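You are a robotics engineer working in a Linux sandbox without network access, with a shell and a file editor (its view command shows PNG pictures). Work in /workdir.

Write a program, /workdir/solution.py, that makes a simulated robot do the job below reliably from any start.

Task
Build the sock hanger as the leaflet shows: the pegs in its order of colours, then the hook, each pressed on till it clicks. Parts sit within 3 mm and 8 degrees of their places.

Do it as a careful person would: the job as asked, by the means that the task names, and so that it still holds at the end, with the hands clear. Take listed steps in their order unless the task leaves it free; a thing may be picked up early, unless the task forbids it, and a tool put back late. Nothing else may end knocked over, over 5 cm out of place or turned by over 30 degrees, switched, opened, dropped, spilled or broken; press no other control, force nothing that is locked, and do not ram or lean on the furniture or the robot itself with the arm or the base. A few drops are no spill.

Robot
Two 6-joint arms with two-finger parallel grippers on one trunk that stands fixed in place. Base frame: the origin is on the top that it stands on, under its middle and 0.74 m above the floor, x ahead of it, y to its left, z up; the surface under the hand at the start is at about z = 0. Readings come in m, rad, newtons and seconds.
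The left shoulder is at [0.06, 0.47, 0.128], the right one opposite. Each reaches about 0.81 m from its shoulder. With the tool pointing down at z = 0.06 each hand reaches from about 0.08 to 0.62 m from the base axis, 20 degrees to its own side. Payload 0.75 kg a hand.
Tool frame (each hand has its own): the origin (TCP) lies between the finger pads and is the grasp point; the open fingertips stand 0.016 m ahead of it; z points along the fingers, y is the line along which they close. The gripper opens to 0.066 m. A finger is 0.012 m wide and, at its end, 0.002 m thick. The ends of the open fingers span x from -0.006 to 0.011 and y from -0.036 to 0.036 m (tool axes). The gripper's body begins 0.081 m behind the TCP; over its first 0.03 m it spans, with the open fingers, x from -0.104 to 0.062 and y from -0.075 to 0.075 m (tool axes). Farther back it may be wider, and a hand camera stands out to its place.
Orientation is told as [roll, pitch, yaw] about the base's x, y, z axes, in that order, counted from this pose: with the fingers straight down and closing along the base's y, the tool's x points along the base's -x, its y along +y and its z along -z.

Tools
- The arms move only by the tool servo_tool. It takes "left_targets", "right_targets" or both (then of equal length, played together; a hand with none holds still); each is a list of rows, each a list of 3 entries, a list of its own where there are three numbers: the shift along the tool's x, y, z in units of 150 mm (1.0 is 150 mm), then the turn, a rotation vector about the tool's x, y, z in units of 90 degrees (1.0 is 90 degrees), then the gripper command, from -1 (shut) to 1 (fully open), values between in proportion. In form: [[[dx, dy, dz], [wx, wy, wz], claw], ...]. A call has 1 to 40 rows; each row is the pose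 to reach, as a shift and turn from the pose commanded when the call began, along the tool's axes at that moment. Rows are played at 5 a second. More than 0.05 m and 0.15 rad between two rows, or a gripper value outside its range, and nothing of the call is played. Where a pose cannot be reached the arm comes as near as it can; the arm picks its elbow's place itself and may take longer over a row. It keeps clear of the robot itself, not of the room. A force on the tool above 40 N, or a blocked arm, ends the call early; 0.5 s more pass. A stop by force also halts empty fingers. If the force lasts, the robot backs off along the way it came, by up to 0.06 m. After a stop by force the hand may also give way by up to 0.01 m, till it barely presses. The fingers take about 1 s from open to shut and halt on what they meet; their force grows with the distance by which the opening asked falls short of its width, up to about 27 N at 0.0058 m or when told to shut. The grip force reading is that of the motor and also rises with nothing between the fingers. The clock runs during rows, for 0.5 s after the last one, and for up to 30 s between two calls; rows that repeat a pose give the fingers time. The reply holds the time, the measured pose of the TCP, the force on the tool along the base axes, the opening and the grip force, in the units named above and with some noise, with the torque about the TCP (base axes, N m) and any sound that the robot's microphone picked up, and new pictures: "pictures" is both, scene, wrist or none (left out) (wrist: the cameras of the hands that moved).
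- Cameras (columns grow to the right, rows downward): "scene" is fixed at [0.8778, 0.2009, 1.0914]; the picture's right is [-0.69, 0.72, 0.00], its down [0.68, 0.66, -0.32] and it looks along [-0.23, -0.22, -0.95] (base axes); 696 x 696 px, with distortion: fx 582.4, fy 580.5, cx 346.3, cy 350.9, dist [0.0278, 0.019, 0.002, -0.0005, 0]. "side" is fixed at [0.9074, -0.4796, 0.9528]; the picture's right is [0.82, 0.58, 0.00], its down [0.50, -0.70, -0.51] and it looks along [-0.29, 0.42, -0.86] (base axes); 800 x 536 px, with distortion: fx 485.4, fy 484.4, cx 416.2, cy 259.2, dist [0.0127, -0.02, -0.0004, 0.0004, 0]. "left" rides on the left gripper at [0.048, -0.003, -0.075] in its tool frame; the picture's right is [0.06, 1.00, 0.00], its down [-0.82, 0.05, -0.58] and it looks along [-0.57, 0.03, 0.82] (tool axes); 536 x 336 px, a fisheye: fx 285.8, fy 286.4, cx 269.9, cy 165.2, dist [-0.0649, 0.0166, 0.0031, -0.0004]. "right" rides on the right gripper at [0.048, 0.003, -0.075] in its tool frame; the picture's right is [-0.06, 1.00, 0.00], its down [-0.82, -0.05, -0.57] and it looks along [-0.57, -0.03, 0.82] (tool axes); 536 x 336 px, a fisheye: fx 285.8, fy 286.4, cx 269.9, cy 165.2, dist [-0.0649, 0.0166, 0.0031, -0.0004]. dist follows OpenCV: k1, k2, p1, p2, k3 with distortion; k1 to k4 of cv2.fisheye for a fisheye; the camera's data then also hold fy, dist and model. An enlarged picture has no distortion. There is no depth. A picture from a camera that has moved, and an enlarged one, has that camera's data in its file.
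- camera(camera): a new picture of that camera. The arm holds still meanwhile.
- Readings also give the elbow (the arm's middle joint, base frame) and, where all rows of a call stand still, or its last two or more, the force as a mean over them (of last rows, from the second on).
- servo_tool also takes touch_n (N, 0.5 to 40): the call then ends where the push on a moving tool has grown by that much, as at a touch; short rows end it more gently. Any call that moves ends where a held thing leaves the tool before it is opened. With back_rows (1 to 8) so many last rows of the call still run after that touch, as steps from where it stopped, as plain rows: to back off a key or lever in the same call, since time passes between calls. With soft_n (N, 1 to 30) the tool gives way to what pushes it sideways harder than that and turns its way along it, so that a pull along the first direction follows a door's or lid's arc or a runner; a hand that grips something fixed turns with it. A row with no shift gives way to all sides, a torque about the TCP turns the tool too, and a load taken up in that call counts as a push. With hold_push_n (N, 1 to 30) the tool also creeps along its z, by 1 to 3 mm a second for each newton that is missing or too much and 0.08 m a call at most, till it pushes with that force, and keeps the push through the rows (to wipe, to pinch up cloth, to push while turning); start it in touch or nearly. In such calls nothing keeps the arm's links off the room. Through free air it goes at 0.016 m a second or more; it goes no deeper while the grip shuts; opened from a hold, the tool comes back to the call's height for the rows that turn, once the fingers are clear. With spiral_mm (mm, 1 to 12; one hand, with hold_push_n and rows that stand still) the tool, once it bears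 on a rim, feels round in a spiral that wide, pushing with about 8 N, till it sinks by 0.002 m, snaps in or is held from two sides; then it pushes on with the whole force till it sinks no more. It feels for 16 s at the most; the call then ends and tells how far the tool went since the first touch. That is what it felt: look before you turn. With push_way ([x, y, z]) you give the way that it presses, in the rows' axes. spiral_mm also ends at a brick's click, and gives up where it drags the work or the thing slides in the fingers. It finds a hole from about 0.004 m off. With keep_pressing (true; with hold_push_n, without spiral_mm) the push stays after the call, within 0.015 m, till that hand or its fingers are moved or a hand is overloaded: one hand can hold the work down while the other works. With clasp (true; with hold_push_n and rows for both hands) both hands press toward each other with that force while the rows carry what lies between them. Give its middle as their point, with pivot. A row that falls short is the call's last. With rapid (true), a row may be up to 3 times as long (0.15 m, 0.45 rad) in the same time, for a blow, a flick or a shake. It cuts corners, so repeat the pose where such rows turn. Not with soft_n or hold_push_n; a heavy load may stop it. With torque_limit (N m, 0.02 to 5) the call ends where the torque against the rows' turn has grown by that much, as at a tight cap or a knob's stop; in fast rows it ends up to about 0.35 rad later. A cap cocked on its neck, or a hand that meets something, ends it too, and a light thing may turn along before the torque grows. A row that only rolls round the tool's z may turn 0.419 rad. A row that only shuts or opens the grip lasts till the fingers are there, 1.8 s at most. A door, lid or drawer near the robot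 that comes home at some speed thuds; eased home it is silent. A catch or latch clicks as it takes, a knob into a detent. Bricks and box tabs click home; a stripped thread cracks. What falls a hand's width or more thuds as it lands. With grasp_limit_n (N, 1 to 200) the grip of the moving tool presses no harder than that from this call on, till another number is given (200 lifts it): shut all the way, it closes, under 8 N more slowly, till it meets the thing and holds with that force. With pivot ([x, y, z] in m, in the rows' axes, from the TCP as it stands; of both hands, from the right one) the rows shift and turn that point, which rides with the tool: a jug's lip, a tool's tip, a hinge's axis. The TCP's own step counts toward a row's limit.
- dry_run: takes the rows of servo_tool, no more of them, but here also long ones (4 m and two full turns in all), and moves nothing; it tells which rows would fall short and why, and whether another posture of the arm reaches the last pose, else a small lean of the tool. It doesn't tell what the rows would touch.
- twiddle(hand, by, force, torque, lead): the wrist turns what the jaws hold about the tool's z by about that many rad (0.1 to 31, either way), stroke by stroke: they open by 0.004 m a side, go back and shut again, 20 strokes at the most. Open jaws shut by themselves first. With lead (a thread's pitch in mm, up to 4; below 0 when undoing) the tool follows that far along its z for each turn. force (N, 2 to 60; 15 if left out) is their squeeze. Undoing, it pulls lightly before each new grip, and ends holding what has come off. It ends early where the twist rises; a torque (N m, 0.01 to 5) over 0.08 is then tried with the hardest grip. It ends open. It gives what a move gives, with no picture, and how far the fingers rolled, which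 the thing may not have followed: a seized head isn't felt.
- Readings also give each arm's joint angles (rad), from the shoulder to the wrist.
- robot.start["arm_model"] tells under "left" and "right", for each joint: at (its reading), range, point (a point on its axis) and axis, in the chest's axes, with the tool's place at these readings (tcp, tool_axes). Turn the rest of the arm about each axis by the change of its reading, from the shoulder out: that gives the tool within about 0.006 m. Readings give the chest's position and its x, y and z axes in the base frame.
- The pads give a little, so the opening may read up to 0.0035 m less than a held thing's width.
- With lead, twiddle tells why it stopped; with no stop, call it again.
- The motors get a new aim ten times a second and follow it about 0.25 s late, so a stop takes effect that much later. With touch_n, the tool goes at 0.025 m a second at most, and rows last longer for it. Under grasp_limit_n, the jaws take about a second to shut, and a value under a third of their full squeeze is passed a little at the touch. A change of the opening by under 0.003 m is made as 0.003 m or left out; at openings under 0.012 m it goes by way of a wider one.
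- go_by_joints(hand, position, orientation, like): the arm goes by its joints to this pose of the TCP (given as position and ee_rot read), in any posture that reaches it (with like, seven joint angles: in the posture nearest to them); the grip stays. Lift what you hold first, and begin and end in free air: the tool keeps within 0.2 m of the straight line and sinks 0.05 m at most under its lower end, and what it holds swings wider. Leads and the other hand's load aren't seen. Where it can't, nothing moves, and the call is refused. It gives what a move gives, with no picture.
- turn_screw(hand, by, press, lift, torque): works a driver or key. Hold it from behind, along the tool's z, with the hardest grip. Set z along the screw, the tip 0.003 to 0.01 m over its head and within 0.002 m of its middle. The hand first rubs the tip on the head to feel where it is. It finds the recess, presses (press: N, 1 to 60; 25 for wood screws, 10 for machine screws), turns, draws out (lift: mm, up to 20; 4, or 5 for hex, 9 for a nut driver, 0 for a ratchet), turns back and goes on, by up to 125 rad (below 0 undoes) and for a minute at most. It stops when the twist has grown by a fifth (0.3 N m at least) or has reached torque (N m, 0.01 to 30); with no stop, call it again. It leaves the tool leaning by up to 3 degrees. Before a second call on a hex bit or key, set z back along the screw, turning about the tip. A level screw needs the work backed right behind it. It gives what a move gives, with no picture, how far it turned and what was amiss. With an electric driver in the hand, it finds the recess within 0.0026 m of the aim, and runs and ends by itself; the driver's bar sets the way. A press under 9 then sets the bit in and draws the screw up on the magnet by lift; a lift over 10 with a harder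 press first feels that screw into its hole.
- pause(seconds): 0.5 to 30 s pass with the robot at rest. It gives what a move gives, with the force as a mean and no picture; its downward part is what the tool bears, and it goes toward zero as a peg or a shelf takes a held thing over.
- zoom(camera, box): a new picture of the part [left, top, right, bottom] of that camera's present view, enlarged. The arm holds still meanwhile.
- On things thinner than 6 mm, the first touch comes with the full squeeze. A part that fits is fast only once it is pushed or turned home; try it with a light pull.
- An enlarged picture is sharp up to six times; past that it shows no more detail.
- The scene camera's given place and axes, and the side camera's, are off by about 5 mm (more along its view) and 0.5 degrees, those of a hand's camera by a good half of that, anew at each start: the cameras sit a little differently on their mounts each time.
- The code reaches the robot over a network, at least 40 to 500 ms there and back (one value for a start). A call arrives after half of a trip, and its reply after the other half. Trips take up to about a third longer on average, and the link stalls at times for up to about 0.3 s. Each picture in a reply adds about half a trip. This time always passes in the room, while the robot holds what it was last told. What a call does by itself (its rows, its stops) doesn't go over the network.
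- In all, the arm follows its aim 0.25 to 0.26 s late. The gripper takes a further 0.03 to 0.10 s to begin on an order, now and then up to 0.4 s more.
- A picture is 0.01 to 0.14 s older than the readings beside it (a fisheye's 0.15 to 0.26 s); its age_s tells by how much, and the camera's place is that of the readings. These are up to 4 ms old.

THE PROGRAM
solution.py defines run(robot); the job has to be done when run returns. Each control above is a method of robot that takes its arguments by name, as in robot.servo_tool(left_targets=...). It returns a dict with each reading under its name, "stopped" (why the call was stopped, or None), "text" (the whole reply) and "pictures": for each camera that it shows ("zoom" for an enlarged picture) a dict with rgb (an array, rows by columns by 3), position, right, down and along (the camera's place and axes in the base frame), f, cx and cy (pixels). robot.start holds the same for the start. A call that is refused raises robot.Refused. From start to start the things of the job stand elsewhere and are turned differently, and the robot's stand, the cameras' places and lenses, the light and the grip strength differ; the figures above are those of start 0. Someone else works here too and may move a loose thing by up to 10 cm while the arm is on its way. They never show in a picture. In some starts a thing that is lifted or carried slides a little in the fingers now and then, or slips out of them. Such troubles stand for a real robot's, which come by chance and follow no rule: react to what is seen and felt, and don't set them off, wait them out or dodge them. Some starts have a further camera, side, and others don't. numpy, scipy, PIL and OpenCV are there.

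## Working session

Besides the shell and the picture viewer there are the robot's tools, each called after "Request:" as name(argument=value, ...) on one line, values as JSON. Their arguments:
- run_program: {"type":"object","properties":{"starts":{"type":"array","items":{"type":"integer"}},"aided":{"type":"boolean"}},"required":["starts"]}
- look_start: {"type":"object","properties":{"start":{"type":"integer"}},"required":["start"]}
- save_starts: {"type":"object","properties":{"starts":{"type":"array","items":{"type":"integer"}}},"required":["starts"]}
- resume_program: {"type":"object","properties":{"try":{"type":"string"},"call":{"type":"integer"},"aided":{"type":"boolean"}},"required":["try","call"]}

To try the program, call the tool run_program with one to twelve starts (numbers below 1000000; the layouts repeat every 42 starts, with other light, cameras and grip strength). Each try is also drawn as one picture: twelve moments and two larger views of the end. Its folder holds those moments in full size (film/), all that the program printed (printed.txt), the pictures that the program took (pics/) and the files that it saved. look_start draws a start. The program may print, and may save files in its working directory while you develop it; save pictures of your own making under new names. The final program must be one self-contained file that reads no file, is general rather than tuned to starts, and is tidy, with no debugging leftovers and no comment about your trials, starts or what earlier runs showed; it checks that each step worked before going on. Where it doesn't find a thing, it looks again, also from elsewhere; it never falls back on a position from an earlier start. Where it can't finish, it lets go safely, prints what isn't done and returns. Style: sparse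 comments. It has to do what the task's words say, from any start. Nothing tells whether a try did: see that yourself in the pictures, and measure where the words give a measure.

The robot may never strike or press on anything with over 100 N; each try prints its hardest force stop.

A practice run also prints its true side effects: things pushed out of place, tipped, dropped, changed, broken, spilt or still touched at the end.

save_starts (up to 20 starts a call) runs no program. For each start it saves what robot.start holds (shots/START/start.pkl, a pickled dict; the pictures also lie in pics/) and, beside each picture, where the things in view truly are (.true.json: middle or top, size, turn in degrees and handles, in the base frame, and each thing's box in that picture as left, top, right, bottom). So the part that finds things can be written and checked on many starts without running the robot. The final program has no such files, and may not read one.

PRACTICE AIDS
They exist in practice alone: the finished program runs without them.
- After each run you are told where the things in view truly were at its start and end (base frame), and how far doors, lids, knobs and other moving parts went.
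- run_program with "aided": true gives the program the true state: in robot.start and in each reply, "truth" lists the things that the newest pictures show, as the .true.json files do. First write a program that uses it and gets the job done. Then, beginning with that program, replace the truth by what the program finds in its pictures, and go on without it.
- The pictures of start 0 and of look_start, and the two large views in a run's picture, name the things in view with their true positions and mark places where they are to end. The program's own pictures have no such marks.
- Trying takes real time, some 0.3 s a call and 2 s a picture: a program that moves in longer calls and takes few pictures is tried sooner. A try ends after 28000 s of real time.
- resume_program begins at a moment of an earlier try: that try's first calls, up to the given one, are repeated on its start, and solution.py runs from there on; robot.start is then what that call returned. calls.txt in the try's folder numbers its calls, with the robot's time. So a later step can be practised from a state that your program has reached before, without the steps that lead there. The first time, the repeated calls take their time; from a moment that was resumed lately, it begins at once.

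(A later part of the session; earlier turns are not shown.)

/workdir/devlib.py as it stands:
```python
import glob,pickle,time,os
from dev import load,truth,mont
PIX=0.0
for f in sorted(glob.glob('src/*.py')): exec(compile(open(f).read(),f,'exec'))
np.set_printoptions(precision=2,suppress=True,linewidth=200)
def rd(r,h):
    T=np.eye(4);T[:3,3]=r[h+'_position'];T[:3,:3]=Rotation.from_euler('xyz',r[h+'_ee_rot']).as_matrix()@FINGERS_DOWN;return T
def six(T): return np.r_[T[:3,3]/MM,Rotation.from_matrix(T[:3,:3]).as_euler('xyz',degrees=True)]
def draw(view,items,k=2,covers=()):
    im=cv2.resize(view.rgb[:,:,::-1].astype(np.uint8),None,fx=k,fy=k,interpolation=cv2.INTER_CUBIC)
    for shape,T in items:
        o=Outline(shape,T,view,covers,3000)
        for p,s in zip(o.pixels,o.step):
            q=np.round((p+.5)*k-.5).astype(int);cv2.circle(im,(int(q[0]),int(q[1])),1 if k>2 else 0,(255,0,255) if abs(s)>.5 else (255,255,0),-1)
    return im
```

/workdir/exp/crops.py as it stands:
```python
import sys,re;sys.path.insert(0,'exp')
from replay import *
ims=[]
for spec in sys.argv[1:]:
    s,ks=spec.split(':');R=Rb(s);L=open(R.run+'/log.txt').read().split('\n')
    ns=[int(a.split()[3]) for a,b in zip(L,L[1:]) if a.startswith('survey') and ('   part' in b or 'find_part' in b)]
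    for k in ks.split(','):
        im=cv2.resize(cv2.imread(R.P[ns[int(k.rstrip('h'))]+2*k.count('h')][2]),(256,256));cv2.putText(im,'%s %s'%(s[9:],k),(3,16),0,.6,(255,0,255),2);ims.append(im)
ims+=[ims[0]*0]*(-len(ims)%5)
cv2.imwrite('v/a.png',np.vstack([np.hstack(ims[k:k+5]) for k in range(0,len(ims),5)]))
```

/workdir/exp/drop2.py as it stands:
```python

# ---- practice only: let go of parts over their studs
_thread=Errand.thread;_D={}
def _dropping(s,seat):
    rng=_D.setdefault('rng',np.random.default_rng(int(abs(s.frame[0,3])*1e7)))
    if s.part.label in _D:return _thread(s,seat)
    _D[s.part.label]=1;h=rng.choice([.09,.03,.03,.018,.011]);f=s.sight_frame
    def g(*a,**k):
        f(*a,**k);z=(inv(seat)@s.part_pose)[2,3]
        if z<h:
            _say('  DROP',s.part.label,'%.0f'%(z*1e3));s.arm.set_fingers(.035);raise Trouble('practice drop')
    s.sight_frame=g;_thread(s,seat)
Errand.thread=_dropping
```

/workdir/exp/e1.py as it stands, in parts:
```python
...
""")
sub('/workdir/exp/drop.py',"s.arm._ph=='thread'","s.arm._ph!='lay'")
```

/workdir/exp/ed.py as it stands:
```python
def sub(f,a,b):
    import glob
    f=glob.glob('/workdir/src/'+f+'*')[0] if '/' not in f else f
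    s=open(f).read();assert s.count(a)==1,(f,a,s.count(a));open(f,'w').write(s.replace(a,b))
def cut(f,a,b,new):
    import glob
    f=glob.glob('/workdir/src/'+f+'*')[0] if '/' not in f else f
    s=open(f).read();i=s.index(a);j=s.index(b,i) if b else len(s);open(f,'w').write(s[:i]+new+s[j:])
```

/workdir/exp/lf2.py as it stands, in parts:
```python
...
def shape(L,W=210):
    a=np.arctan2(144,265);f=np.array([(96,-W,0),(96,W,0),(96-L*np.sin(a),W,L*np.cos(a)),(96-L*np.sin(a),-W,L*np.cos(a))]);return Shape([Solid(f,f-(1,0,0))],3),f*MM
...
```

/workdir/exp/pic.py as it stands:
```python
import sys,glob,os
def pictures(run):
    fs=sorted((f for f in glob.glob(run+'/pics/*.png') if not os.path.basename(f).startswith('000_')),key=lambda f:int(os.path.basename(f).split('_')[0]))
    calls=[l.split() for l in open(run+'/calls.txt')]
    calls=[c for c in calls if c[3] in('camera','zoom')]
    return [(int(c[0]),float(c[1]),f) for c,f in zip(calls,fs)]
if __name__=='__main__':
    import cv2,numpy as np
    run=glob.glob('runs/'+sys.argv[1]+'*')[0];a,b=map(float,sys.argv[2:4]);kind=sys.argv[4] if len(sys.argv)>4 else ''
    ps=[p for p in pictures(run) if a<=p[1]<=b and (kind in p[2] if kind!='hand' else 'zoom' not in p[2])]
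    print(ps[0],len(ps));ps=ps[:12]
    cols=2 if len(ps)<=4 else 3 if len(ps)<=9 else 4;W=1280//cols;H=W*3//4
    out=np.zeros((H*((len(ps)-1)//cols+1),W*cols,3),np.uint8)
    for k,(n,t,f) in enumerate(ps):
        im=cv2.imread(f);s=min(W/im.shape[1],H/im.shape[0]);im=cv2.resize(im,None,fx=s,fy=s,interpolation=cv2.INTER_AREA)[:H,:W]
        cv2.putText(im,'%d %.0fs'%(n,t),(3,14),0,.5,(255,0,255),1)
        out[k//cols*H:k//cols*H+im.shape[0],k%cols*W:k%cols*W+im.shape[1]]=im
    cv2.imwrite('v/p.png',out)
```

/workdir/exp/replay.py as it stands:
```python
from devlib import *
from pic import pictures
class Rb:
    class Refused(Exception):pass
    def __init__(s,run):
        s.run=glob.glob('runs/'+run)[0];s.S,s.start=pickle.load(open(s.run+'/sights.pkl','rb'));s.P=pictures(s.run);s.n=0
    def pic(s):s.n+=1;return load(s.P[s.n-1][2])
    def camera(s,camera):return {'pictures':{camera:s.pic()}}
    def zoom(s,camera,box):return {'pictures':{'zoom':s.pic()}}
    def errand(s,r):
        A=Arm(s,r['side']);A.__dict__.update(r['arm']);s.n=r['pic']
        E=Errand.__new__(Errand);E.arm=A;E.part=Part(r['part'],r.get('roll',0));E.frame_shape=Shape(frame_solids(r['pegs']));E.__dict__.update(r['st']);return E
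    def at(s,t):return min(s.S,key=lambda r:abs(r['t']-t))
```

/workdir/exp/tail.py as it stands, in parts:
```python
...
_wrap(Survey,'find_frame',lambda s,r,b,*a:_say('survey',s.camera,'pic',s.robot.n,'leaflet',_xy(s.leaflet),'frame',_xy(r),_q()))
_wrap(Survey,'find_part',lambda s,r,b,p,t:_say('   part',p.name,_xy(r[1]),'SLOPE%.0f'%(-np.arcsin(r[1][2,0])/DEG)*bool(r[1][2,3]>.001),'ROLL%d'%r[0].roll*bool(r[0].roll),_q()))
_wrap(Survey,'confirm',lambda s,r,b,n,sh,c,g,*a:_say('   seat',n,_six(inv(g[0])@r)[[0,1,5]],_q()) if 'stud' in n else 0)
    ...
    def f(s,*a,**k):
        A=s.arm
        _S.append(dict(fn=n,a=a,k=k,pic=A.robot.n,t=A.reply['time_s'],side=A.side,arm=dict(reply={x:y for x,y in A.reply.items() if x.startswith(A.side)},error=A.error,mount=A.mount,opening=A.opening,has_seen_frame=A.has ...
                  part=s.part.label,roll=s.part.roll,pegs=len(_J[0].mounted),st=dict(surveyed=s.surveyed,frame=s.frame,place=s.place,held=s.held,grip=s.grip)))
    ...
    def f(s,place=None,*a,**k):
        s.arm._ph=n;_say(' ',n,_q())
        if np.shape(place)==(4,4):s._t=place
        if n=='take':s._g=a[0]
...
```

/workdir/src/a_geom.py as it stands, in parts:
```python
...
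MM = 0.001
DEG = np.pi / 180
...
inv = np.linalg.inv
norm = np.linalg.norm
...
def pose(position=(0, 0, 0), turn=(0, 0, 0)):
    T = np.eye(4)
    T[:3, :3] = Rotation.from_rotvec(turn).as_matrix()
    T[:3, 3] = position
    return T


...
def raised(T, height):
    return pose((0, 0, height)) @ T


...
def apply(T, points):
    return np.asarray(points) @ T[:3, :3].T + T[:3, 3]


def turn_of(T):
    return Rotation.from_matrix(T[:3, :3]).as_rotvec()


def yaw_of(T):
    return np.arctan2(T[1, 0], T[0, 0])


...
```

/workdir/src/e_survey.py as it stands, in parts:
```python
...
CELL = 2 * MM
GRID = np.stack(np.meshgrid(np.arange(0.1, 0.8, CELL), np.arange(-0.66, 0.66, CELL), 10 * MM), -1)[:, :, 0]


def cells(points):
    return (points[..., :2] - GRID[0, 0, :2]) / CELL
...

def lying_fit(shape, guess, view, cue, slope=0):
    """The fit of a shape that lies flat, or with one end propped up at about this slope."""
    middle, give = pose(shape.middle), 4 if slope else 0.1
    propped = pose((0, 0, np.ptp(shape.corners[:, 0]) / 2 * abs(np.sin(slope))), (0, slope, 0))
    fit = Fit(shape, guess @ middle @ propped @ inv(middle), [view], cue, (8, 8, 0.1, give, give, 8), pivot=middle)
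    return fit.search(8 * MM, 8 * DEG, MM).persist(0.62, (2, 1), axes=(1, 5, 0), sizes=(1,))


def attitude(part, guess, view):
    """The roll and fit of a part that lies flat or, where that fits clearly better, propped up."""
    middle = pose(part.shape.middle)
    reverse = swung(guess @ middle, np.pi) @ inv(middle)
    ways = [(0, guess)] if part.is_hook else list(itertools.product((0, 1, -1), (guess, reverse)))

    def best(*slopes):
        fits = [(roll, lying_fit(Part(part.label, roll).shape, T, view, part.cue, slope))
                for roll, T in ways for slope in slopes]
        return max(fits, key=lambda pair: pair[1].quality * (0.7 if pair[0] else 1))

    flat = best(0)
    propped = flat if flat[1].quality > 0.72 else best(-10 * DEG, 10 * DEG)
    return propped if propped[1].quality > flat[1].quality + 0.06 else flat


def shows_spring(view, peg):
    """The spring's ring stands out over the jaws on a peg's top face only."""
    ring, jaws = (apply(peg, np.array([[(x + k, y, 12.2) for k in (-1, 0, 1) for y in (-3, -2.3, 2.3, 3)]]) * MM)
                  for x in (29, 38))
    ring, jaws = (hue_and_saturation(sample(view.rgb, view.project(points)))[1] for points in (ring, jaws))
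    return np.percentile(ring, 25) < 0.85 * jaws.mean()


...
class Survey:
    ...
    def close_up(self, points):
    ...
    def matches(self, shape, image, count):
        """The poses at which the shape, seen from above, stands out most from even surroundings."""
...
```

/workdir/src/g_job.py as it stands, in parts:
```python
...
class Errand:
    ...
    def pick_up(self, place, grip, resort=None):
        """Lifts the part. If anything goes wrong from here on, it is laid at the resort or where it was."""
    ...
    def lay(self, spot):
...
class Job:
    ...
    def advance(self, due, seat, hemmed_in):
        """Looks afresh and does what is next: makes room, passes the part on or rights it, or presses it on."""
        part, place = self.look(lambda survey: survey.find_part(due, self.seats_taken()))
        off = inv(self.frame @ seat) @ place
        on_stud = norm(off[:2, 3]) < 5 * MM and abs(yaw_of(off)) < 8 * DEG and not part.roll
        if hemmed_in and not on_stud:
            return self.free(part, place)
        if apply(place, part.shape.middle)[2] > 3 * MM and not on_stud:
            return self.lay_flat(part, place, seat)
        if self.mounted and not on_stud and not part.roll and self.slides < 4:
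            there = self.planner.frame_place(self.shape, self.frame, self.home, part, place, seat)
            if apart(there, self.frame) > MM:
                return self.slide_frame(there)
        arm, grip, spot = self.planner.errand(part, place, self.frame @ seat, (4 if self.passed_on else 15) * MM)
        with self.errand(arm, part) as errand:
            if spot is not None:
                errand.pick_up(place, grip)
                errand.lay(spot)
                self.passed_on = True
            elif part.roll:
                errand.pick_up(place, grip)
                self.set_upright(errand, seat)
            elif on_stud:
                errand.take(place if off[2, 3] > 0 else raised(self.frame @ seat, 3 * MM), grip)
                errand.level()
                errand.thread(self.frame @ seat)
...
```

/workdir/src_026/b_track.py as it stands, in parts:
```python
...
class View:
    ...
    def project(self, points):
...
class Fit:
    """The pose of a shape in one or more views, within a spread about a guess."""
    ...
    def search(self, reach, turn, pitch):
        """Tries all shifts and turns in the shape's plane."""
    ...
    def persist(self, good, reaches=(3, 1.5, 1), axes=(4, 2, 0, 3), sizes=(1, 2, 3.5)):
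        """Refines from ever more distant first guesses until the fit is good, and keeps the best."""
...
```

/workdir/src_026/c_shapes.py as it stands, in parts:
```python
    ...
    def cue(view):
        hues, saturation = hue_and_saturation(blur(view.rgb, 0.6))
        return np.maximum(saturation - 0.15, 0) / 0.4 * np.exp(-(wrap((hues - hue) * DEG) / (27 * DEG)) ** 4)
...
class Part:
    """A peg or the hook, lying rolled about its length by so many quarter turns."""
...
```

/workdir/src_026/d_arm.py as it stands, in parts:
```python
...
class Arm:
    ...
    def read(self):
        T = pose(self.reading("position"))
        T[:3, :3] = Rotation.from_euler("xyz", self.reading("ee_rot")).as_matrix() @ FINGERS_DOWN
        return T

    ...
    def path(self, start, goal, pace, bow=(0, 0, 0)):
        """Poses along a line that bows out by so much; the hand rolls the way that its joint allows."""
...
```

View /workdir/v/a.png

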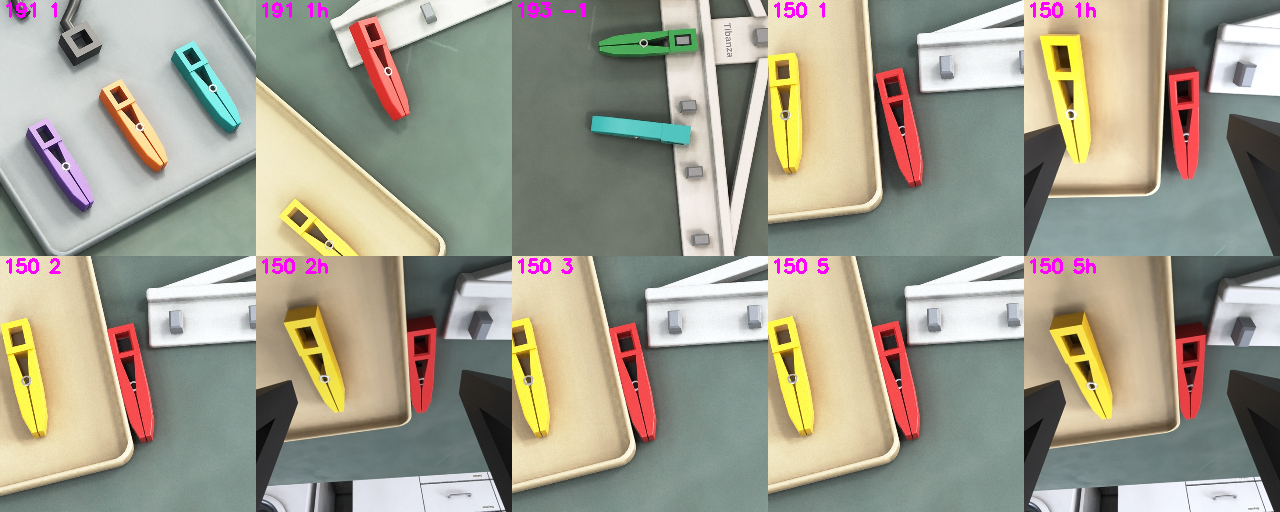

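```bash
cd /workdir && cat > /tmp/e.py <<'E'
import sys;sys.path.insert(0,'/workdir/exp')
from ed import sub,cut
cut('e','def lying_fit','def attitude','''def lying_fit(shape, guess, view, cue, tilt=(0, 0, 0)):
    """The fit of a shape that lies flat, or propped up at about this tilt (degrees)."""
    middle, give = pose(shape.middle), 4 if any(tilt) else 0.1
    tilted = middle @ pose(turn=np.multiply(tilt, DEG)) @ inv(middle)
    tilted = raised(tilted, max(0, -apply(tilted, shape.corners)[:, 2].min()))
    fit = Fit(shape, guess @ tilted, [view], cue, (8, 8, 0.1, give, give, 8), pivot=middle)
    return fit.search(8 * MM, 8 * DEG, MM).persist(0.62, (2, 1), axes=(1, 5, 0), sizes=(1,))


''')
sub('e','''    def best(*slopes):
        fits = [(roll, lying_fit(Part(part.label, roll).shape, T, view, part.cue, slope))
                for roll, T in ways for slope in slopes]''','''    def best(tilts):
        fits = [(roll, lying_fit(Part(part.label, roll).shape, T, view, part.cue, tilt))
                for roll, T in ways for tilt in tilts if not (roll and tilt[0])]''')
sub('e','best(0)','best([(0, 0, 0)])')
sub('e','best(-10 * DEG, 10 * DEG)','best(TILTS)')
sub('e','''[:, :, 0]

''','''[:, :, 0]
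TILTS = [(0, -10, 0), (0, 10, 0), (-28, 8, 0), (28, 8, 0)]

''')
sub('g','''abs(yaw_of(off)) < 8 * DEG and not part.roll''','''abs(turn_of(off)[::2]).max() < 8 * DEG and not part.roll''')
sub('g','''                errand.pick_up(place, grip)
                errand.lay(spot)''','''                errand.pick_up(place, grip, resort=spot if part.roll else None)
                errand.lay(spot)''')
sub('/workdir/exp/tail.py',"'SLOPE%.0f'%(-np.arcsin(r[1][2,0])/DEG)","'SLOPE%.0f/%.0f'%(-np.arcsin(r[1][2,0])/DEG,np.arcsin(r[1][2,1])/DEG)")
E
python3 /tmp/e.py; cat > exp/att2.py <<'E'
import sys,re,time;sys.path.insert(0,'exp')
from replay import *
for spec in sys.argv[1:]:
    s,k,j,label=spec.split(':');R=Rb(s);L=open(R.run+'/log.txt').read().split('\n')
    a=[a.split() for a,b in zip(L,L[1:]) if a.startswith('survey') and ('   part' in b or 'find_part' in b)][int(k)]
    n=int(a[3]);R.n=n-3;S=Survey(R,a[1]);part=Part(label);gs=S.matches(part.shape,part.cue(S.view),4)
    R.n=n+int(j);v=S.close_up(apply(gs[0],part.shape.corners));g=min(gs,key=lambda g:norm(v.project(apply(g,part.shape.middle))-v.size/2))
    t=time.time();r,f=attitude(part,g,v)
    print(spec,a[1],'roll',r,'q%.2f'%f.quality,np.round(f.T[:3,3]*1e3),'yaw %.0f slope %.0f/%.0f'%(yaw_of(f.T)/DEG,-np.arcsin(f.T[2,0])/DEG,np.arcsin(f.T[2,1])/DEG),'spring',shows_spring(v,f.T),'t%.1f'%(time.time()-t))
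E
./py exp/att2.py 028_start191:1:1:red 028_start191:2:1:red 028_start191:3:1:red 027_start187:5:0:red 027_start187:6:0:red 027_start187:2:0:red 027_start187:1:0:red 027_start191:-1:0:orange 028_start193:-1:0:teal 028_start150:1:0:red 027_start150:1:0:red 027_start150:-1:0:teal
```

```text
028_start191:1:1:red scene roll 0 q0.79 [ 462. -167.   13.] yaw -17 slope 11/-36 spring True t4.2
028_start191:2:1:red scene roll 0 q0.78 [ 462. -167.   13.] yaw -17 slope 11/-36 spring True t3.8
028_start191:3:1:red scene roll 0 q0.79 [ 462. -167.   13.] yaw -17 slope 11/-36 spring True t3.7
027_start187:5:0:red scene roll 0 q0.74 [ 481. -153.   14.] yaw -1 slope 12/-37 spring True t4.0
027_start187:6:0:red side roll 0 q0.62 [558. 355.   4.] yaw -19 slope -7/0 spring True t4.4
027_start187:2:0:red scene roll -1 q0.68 [ 483. -159.    8.] yaw 1 slope 10/0 spring False t3.5
027_start187:1:0:red scene roll 0 q0.80 [ 482. -169.    6.] yaw 3 slope -0/1 spring True t4.3
027_start191:-1:0:orange scene roll -1 q0.71 [557. -65.   8.] yaw -34 slope 10/0 spring False t3.8
028_start193:-1:0:teal scene roll -1 q0.77 [506.  32.   0.] yaw -16 slope -0/-0 spring False t1.4
028_start150:1:0:red scene roll 0 q0.68 [ 523. -228.    0.] yaw 8 slope 0/-0 spring False t4.2
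027_start150:1:0:red scene roll 1 q0.76 [ 519. -224.    2.] yaw 21 slope -11/2 spring False t3.9
027_start150:-1:0:teal scene roll 0 q0.60 [516.  -4.  11.] yaw -4 slope 10/1 spring True t5.2
```

```bash
cd /workdir && sed -i 's/(-28, 8, 0), (28, 8, 0)/(-33, 10, 0), (33, 10, 0)/' src/e_survey.py && ./mk && cat exp/drop2.py >> solution.py
```

```text
(no output)
```

Request:
run_program(starts=[191,193,197,199,183])

```text
start 191: the program ran to its end; ended at 2504 s after 1460 calls; force stops 0; side effects: none; picture: runs/029_start191/film.png
truly, at the start (base frame, m): sock hanger frame middle [0.478, -0.015, 0.009], turned 73.0 degrees; red sock peg middle [0.455, -0.297, 0.011], turned 99.0 degrees; orange sock peg middle [0.579, 0.318, 0.011], turned 78.0 degrees; yellow sock peg middle [0.564, -0.281, 0.011], turned 99.0 degrees; green sock peg middle [0.581, -0.389, 0.011], turned 99.0 degrees; teal sock peg middle [0.592, 0.381, 0.011], turned 78.0 degrees; blue sock peg middle [0.472, -0.406, 0.011], turned 99.0 degrees; purple sock peg middle [0.566, 0.254, 0.011], turned 78.0 degrees; hanger hook middle [0.467, 0.341, 0.01], turned 78.0 degrees; hanger leaflet middle [0.223, -0.018, 0.133], turned 82.0 degrees; hanger hook tray middle [0.523, 0.329, 0.007], turned 78.0 degrees; hanger peg tray middle [0.521, -0.343, 0.007], turned 99.0 degrees
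truly, at the end (base frame, m): sock hanger frame middle [0.479, 0.004, 0.009], turned 74.0 degrees; red sock peg middle [0.496, -0.156, 0.011], turned 74.0 degrees; orange sock peg middle [0.51, -0.108, 0.011], turned 74.0 degrees; yellow sock peg middle [0.523, -0.06, 0.011], turned 75.0 degrees; green sock peg middle [0.537, -0.012, 0.011], turned 74.0 degrees; teal sock peg middle [0.551, 0.036, 0.012], turned 75.0 degrees; blue sock peg middle [0.564, 0.084, 0.011], turned 74.0 degrees; purple sock peg middle [0.578, 0.132, 0.011], turned 74.0 degrees; hanger hook middle [0.418, 0.022, 0.011], turned 73.0 degrees; hanger peg tray middle [0.521, -0.343, 0.007], turned 99.0 degrees; hanger hook tray middle [0.523, 0.329, 0.007], turned 78.0 degrees
Setback: practice drop.
Setback: the right arm was stopped: stopped in row 6 (right hand): the held thing left the tool; the commanded pose is now the measured one.
Setback: practice drop.
Setback: practice drop.
Setback: practice drop.
Setback: practice drop.
Setback: the teal peg is not where it was seen.
Setback: practice drop.
Setback: the left arm was stopped: stopped in row 7 (left hand): the held thing left the tool; the commanded pose is now the measured one.
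Setback: practice drop.
Setback: the fingers did not get round the purple peg.
Setback: the fingers did not get round the purple peg.
Setback: the purple peg slid in the fingers.
Setback: practice drop.
The sock hanger is built.
real 2930 s

start 193: the program ran to its end; ended at 1523 s after 1174 calls; force stops 0; side effects: none; picture: runs/029_start193/film.png
truly, at the start (base frame, m): sock hanger frame middle [0.481, -0.025, 0.009], turned 86.0 degrees; red sock peg middle [0.45, -0.299, 0.011], turned 87.0 degrees; orange sock peg middle [0.562, 0.334, 0.011], turned 94.0 degrees; yellow sock peg middle [0.56, -0.305, 0.011], turned 87.0 degrees; green sock peg middle [0.554, -0.415, 0.011], turned 87.0 degrees; teal sock peg middle [0.557, 0.399, 0.011], turned 94.0 degrees; blue sock peg middle [0.444, -0.409, 0.011], turned 87.0 degrees; purple sock peg middle [0.566, 0.269, 0.011], turned 94.0 degrees; hanger hook middle [0.447, 0.327, 0.01], turned 94.0 degrees; hanger leaflet middle [0.212, 0.007, 0.133], turned 74.0 degrees; hanger hook tray middle [0.505, 0.33, 0.007], turned 94.0 degrees; hanger peg tray middle [0.505, -0.357, 0.007], turned 87.0 degrees
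truly, at the end (base frame, m): sock hanger frame middle [0.467, 0.0, 0.009], turned 88.0 degrees; red sock peg middle [0.521, -0.153, 0.012], turned 87.0 degrees; orange sock peg middle [0.523, -0.103, 0.012], turned 87.0 degrees; yellow sock peg middle [0.525, -0.053, 0.012], turned 88.0 degrees; green sock peg middle [0.527, -0.003, 0.012], turned 87.0 degrees; teal sock peg middle [0.529, 0.047, 0.012], turned 87.0 degrees; blue sock peg middle [0.532, 0.097, 0.012], turned 88.0 degrees; purple sock peg middle [0.534, 0.147, 0.012], turned 88.0 degrees; hanger hook middle [0.404, 0.003, 0.011], turned 87.0 degrees; hanger peg tray middle [0.505, -0.357, 0.007], turned 87.0 degrees; hanger hook tray middle [0.505, 0.331, 0.007], turned 94.0 degrees
Setback: practice drop.
Setback: practice drop.
Setback: practice drop.
Setback: practice drop.
Setback: practice drop.
Setback: practice drop.
Setback: practice drop.
Setback: practice drop.
The sock hanger is built.
real 1882 s

start 197: the program ran to its end; ended at 2018 s after 1578 calls; force stops 0; side effects: none; picture: runs/029_start197/film.png
truly, at the start (base frame, m): sock hanger frame middle [0.455, 0.03, 0.009], turned 73.0 degrees; red sock peg middle [0.481, -0.269, 0.011], turned 74.0 degrees; orange sock peg middle [0.557, 0.369, 0.011], turned 93.0 degrees; yellow sock peg middle [0.587, -0.298, 0.011], turned 74.0 degrees; green sock peg middle [0.558, -0.404, 0.011], turned 74.0 degrees; teal sock peg middle [0.554, 0.434, 0.011], turned 93.0 degrees; blue sock peg middle [0.452, -0.375, 0.011], turned 74.0 degrees; purple sock peg middle [0.561, 0.304, 0.011], turned 93.0 degrees; hanger hook middle [0.443, 0.363, 0.01], turned 93.0 degrees; hanger leaflet middle [0.213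, 0.023, 0.133], turned 100.0 degrees; hanger hook tray middle [0.501, 0.366, 0.007], turned 93.0 degrees; hanger peg tray middle [0.523, -0.337, 0.007], turned 74.0 degrees
truly, at the end (base frame, m): sock hanger frame middle [0.455, 0.008, 0.009], turned 72.0 degrees; red sock peg middle [0.467, -0.153, 0.011], turned 72.0 degrees; orange sock peg middle [0.482, -0.106, 0.012], turned 73.0 degrees; yellow sock peg middle [0.497, -0.058, 0.012], turned 72.0 degrees; green sock peg middle [0.512, -0.011, 0.012], turned 72.0 degrees; teal sock peg middle [0.528, 0.037, 0.012], turned 72.0 degrees; blue sock peg middle [0.543, 0.085, 0.012], turned 72.0 degrees; purple sock peg middle [0.607, 0.107, 0.008], turned -21.0 degrees; hanger hook middle [0.443, 0.363, 0.01], turned 93.0 degrees; hanger hook tray middle [0.501, 0.366, 0.007], turned 93.0 degrees; hanger peg tray middle [0.523, -0.337, 0.007], turned 74.0 degrees
Setback: practice drop.
Setback: practice drop.
Setback: practice drop.
Setback: the fingers did not get round the yellow peg.
Setback: practice drop.
Setback: practice drop.
Setback: the fingers did not get round the teal peg.
Setback: the teal peg slid in the fingers.
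Setback: practice drop.
Setback: practice drop.
Setback: the fingers did not get round the purple peg.
Setback: the fingers did not get round the purple peg.
Setback: the fingers did not get round the purple peg.
Setback: the fingers did not get round the purple peg.
Setback: the fingers did not get round the purple peg.
Not done: the fingers did not get round the purple peg. Still to go on: purple, hook.
real 2579 s

start 199: the program ran to its end; ended at 1681 s after 1169 calls; force stops 0; side effects: none; picture: runs/029_start199/film.png
truly, at the start (base frame, m): sock hanger frame middle [0.401, -0.012, 0.009], turned 94.0 degrees; red sock peg middle [0.45, -0.296, 0.011], turned 71.0 degrees; orange sock peg middle [0.53, 0.321, 0.011], turned 86.0 degrees; yellow sock peg middle [0.554, -0.331, 0.011], turned 71.0 degrees; green sock peg middle [0.519, -0.435, 0.011], turned 71.0 degrees; teal sock peg middle [0.535, 0.386, 0.011], turned 86.0 degrees; blue sock peg middle [0.414, -0.4, 0.011], turned 71.0 degrees; purple sock peg middle [0.526, 0.256, 0.011], turned 86.0 degrees; hanger hook middle [0.416, 0.329, 0.01], turned 86.0 degrees; hanger leaflet middle [0.204, -0.039, 0.133], turned 92.0 degrees; hanger peg tray middle [0.487, -0.367, 0.007], turned 71.0 degrees; hanger hook tray middle [0.474, 0.325, 0.007], turned 86.0 degrees
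truly, at the end (base frame, m): sock hanger frame middle [0.383, -0.006, 0.009], turned 94.0 degrees; red sock peg middle [0.453, -0.152, 0.011], turned 94.0 degrees; orange sock peg middle [0.45, -0.102, 0.012], turned 94.0 degrees; yellow sock peg middle [0.447, -0.052, 0.011], turned 94.0 degrees; green sock peg middle [0.444, -0.002, 0.011], turned 94.0 degrees; teal sock peg middle [0.44, 0.047, 0.012], turned 93.0 degrees; blue sock peg middle [0.437, 0.098, 0.012], turned 94.0 degrees; purple sock peg middle [0.434, 0.147, 0.011], turned 94.0 degrees; hanger hook middle [0.32, -0.01, 0.011], turned 94.0 degrees; hanger peg tray middle [0.487, -0.367, 0.007], turned 71.0 degrees; hanger hook tray middle [0.474, 0.325, 0.007], turned 86.0 degrees
Setback: practice drop.
Setback: practice drop.
Setback: practice drop.
Setback: practice drop.
Setback: practice drop.
Setback: practice drop.
Setback: practice drop.
Setback: practice drop.
The sock hanger is built.
real 2090 s

start 183: the program ran to its end; ended at 1886 s after 1367 calls; force stops 0; side effects: none; picture: runs/029_start183/film.png
truly, at the start (base frame, m): sock hanger frame middle [0.424, 0.043, 0.009], turned 72.0 degrees; red sock peg middle [0.372, -0.253, 0.011], turned 104.0 degrees; orange sock peg middle [0.521, 0.385, 0.011], turned 88.0 degrees; yellow sock peg middle [0.479, -0.226, 0.011], turned 104.0 degrees; green sock peg middle [0.505, -0.333, 0.011], turned 104.0 degrees; teal sock peg middle [0.524, 0.45, 0.011], turned 88.0 degrees; blue sock peg middle [0.398, -0.359, 0.011], turned 104.0 degrees; purple sock peg middle [0.518, 0.32, 0.011], turned 88.0 degrees; hanger hook middle [0.406, 0.39, 0.01], turned 88.0 degrees; hanger leaflet middle [0.19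, 0.08, 0.133], turned 86.0 degrees; hanger peg tray middle [0.442, -0.292, 0.007], turned 104.0 degrees; hanger hook tray middle [0.464, 0.387, 0.007], turned 88.0 degrees
truly, at the end (base frame, m): sock hanger frame middle [0.409, 0.071, 0.009], turned 71.0 degrees; red sock peg middle [0.417, -0.09, 0.012], turned 71.0 degrees; orange sock peg middle [0.433, -0.043, 0.011], turned 71.0 degrees; yellow sock peg middle [0.45, 0.004, 0.011], turned 71.0 degrees; green sock peg middle [0.466, 0.052, 0.011], turned 71.0 degrees; teal sock peg middle [0.482, 0.099, 0.012], turned 71.0 degrees; blue sock peg middle [0.499, 0.146, 0.011], turned 70.0 degrees; purple sock peg middle [0.515, 0.193, 0.012], turned 71.0 degrees; hanger hook middle [0.349, 0.092, 0.011], turned 72.0 degrees; hanger hook tray middle [0.464, 0.387, 0.007], turned 88.0 degrees; hanger peg tray middle [0.442, -0.292, 0.007], turned 104.0 degrees
Setback: practice drop.
Setback: practice drop.
Setback: the fingers did not get round the orange peg.
Setback: practice drop.
Setback: the yellow peg slid in the fingers.
Setback: practice drop.
Setback: practice drop.
Setback: the blue peg is not where it was seen.
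Setback: practice drop.
Setback: practice drop.
Setback: practice drop.
The sock hanger is built.
real 2411 s
```

```bash
cd /workdir && ls && cp -r src src_029 && wc -l src/*.py && awk 'length>118 {print FILENAME": "FNR}' src/*.py; cat mk
```

```text
__pycache__
dev.py
devlib.py
exp
mk
mont.py
pics
py
runs
shots
solution.py
src
src_010
src_011
src_012
src_015
src_016
src_017
src_021
src_022
src_023
src_026
start0
v
  158 src/a_geom.py
  240 src/b_track.py
  126 src/c_shapes.py
  194 src/d_arm.py
  207 src/e_survey.py
  155 src/f_plan.py
  371 src/g_job.py
 1451 total
cd /workdir; cat src/*.py exp/tail.py > solution.py; python3 -m py_compile solution.py; python3 -m pyflakes solution.py 2>/dev/null | head
```

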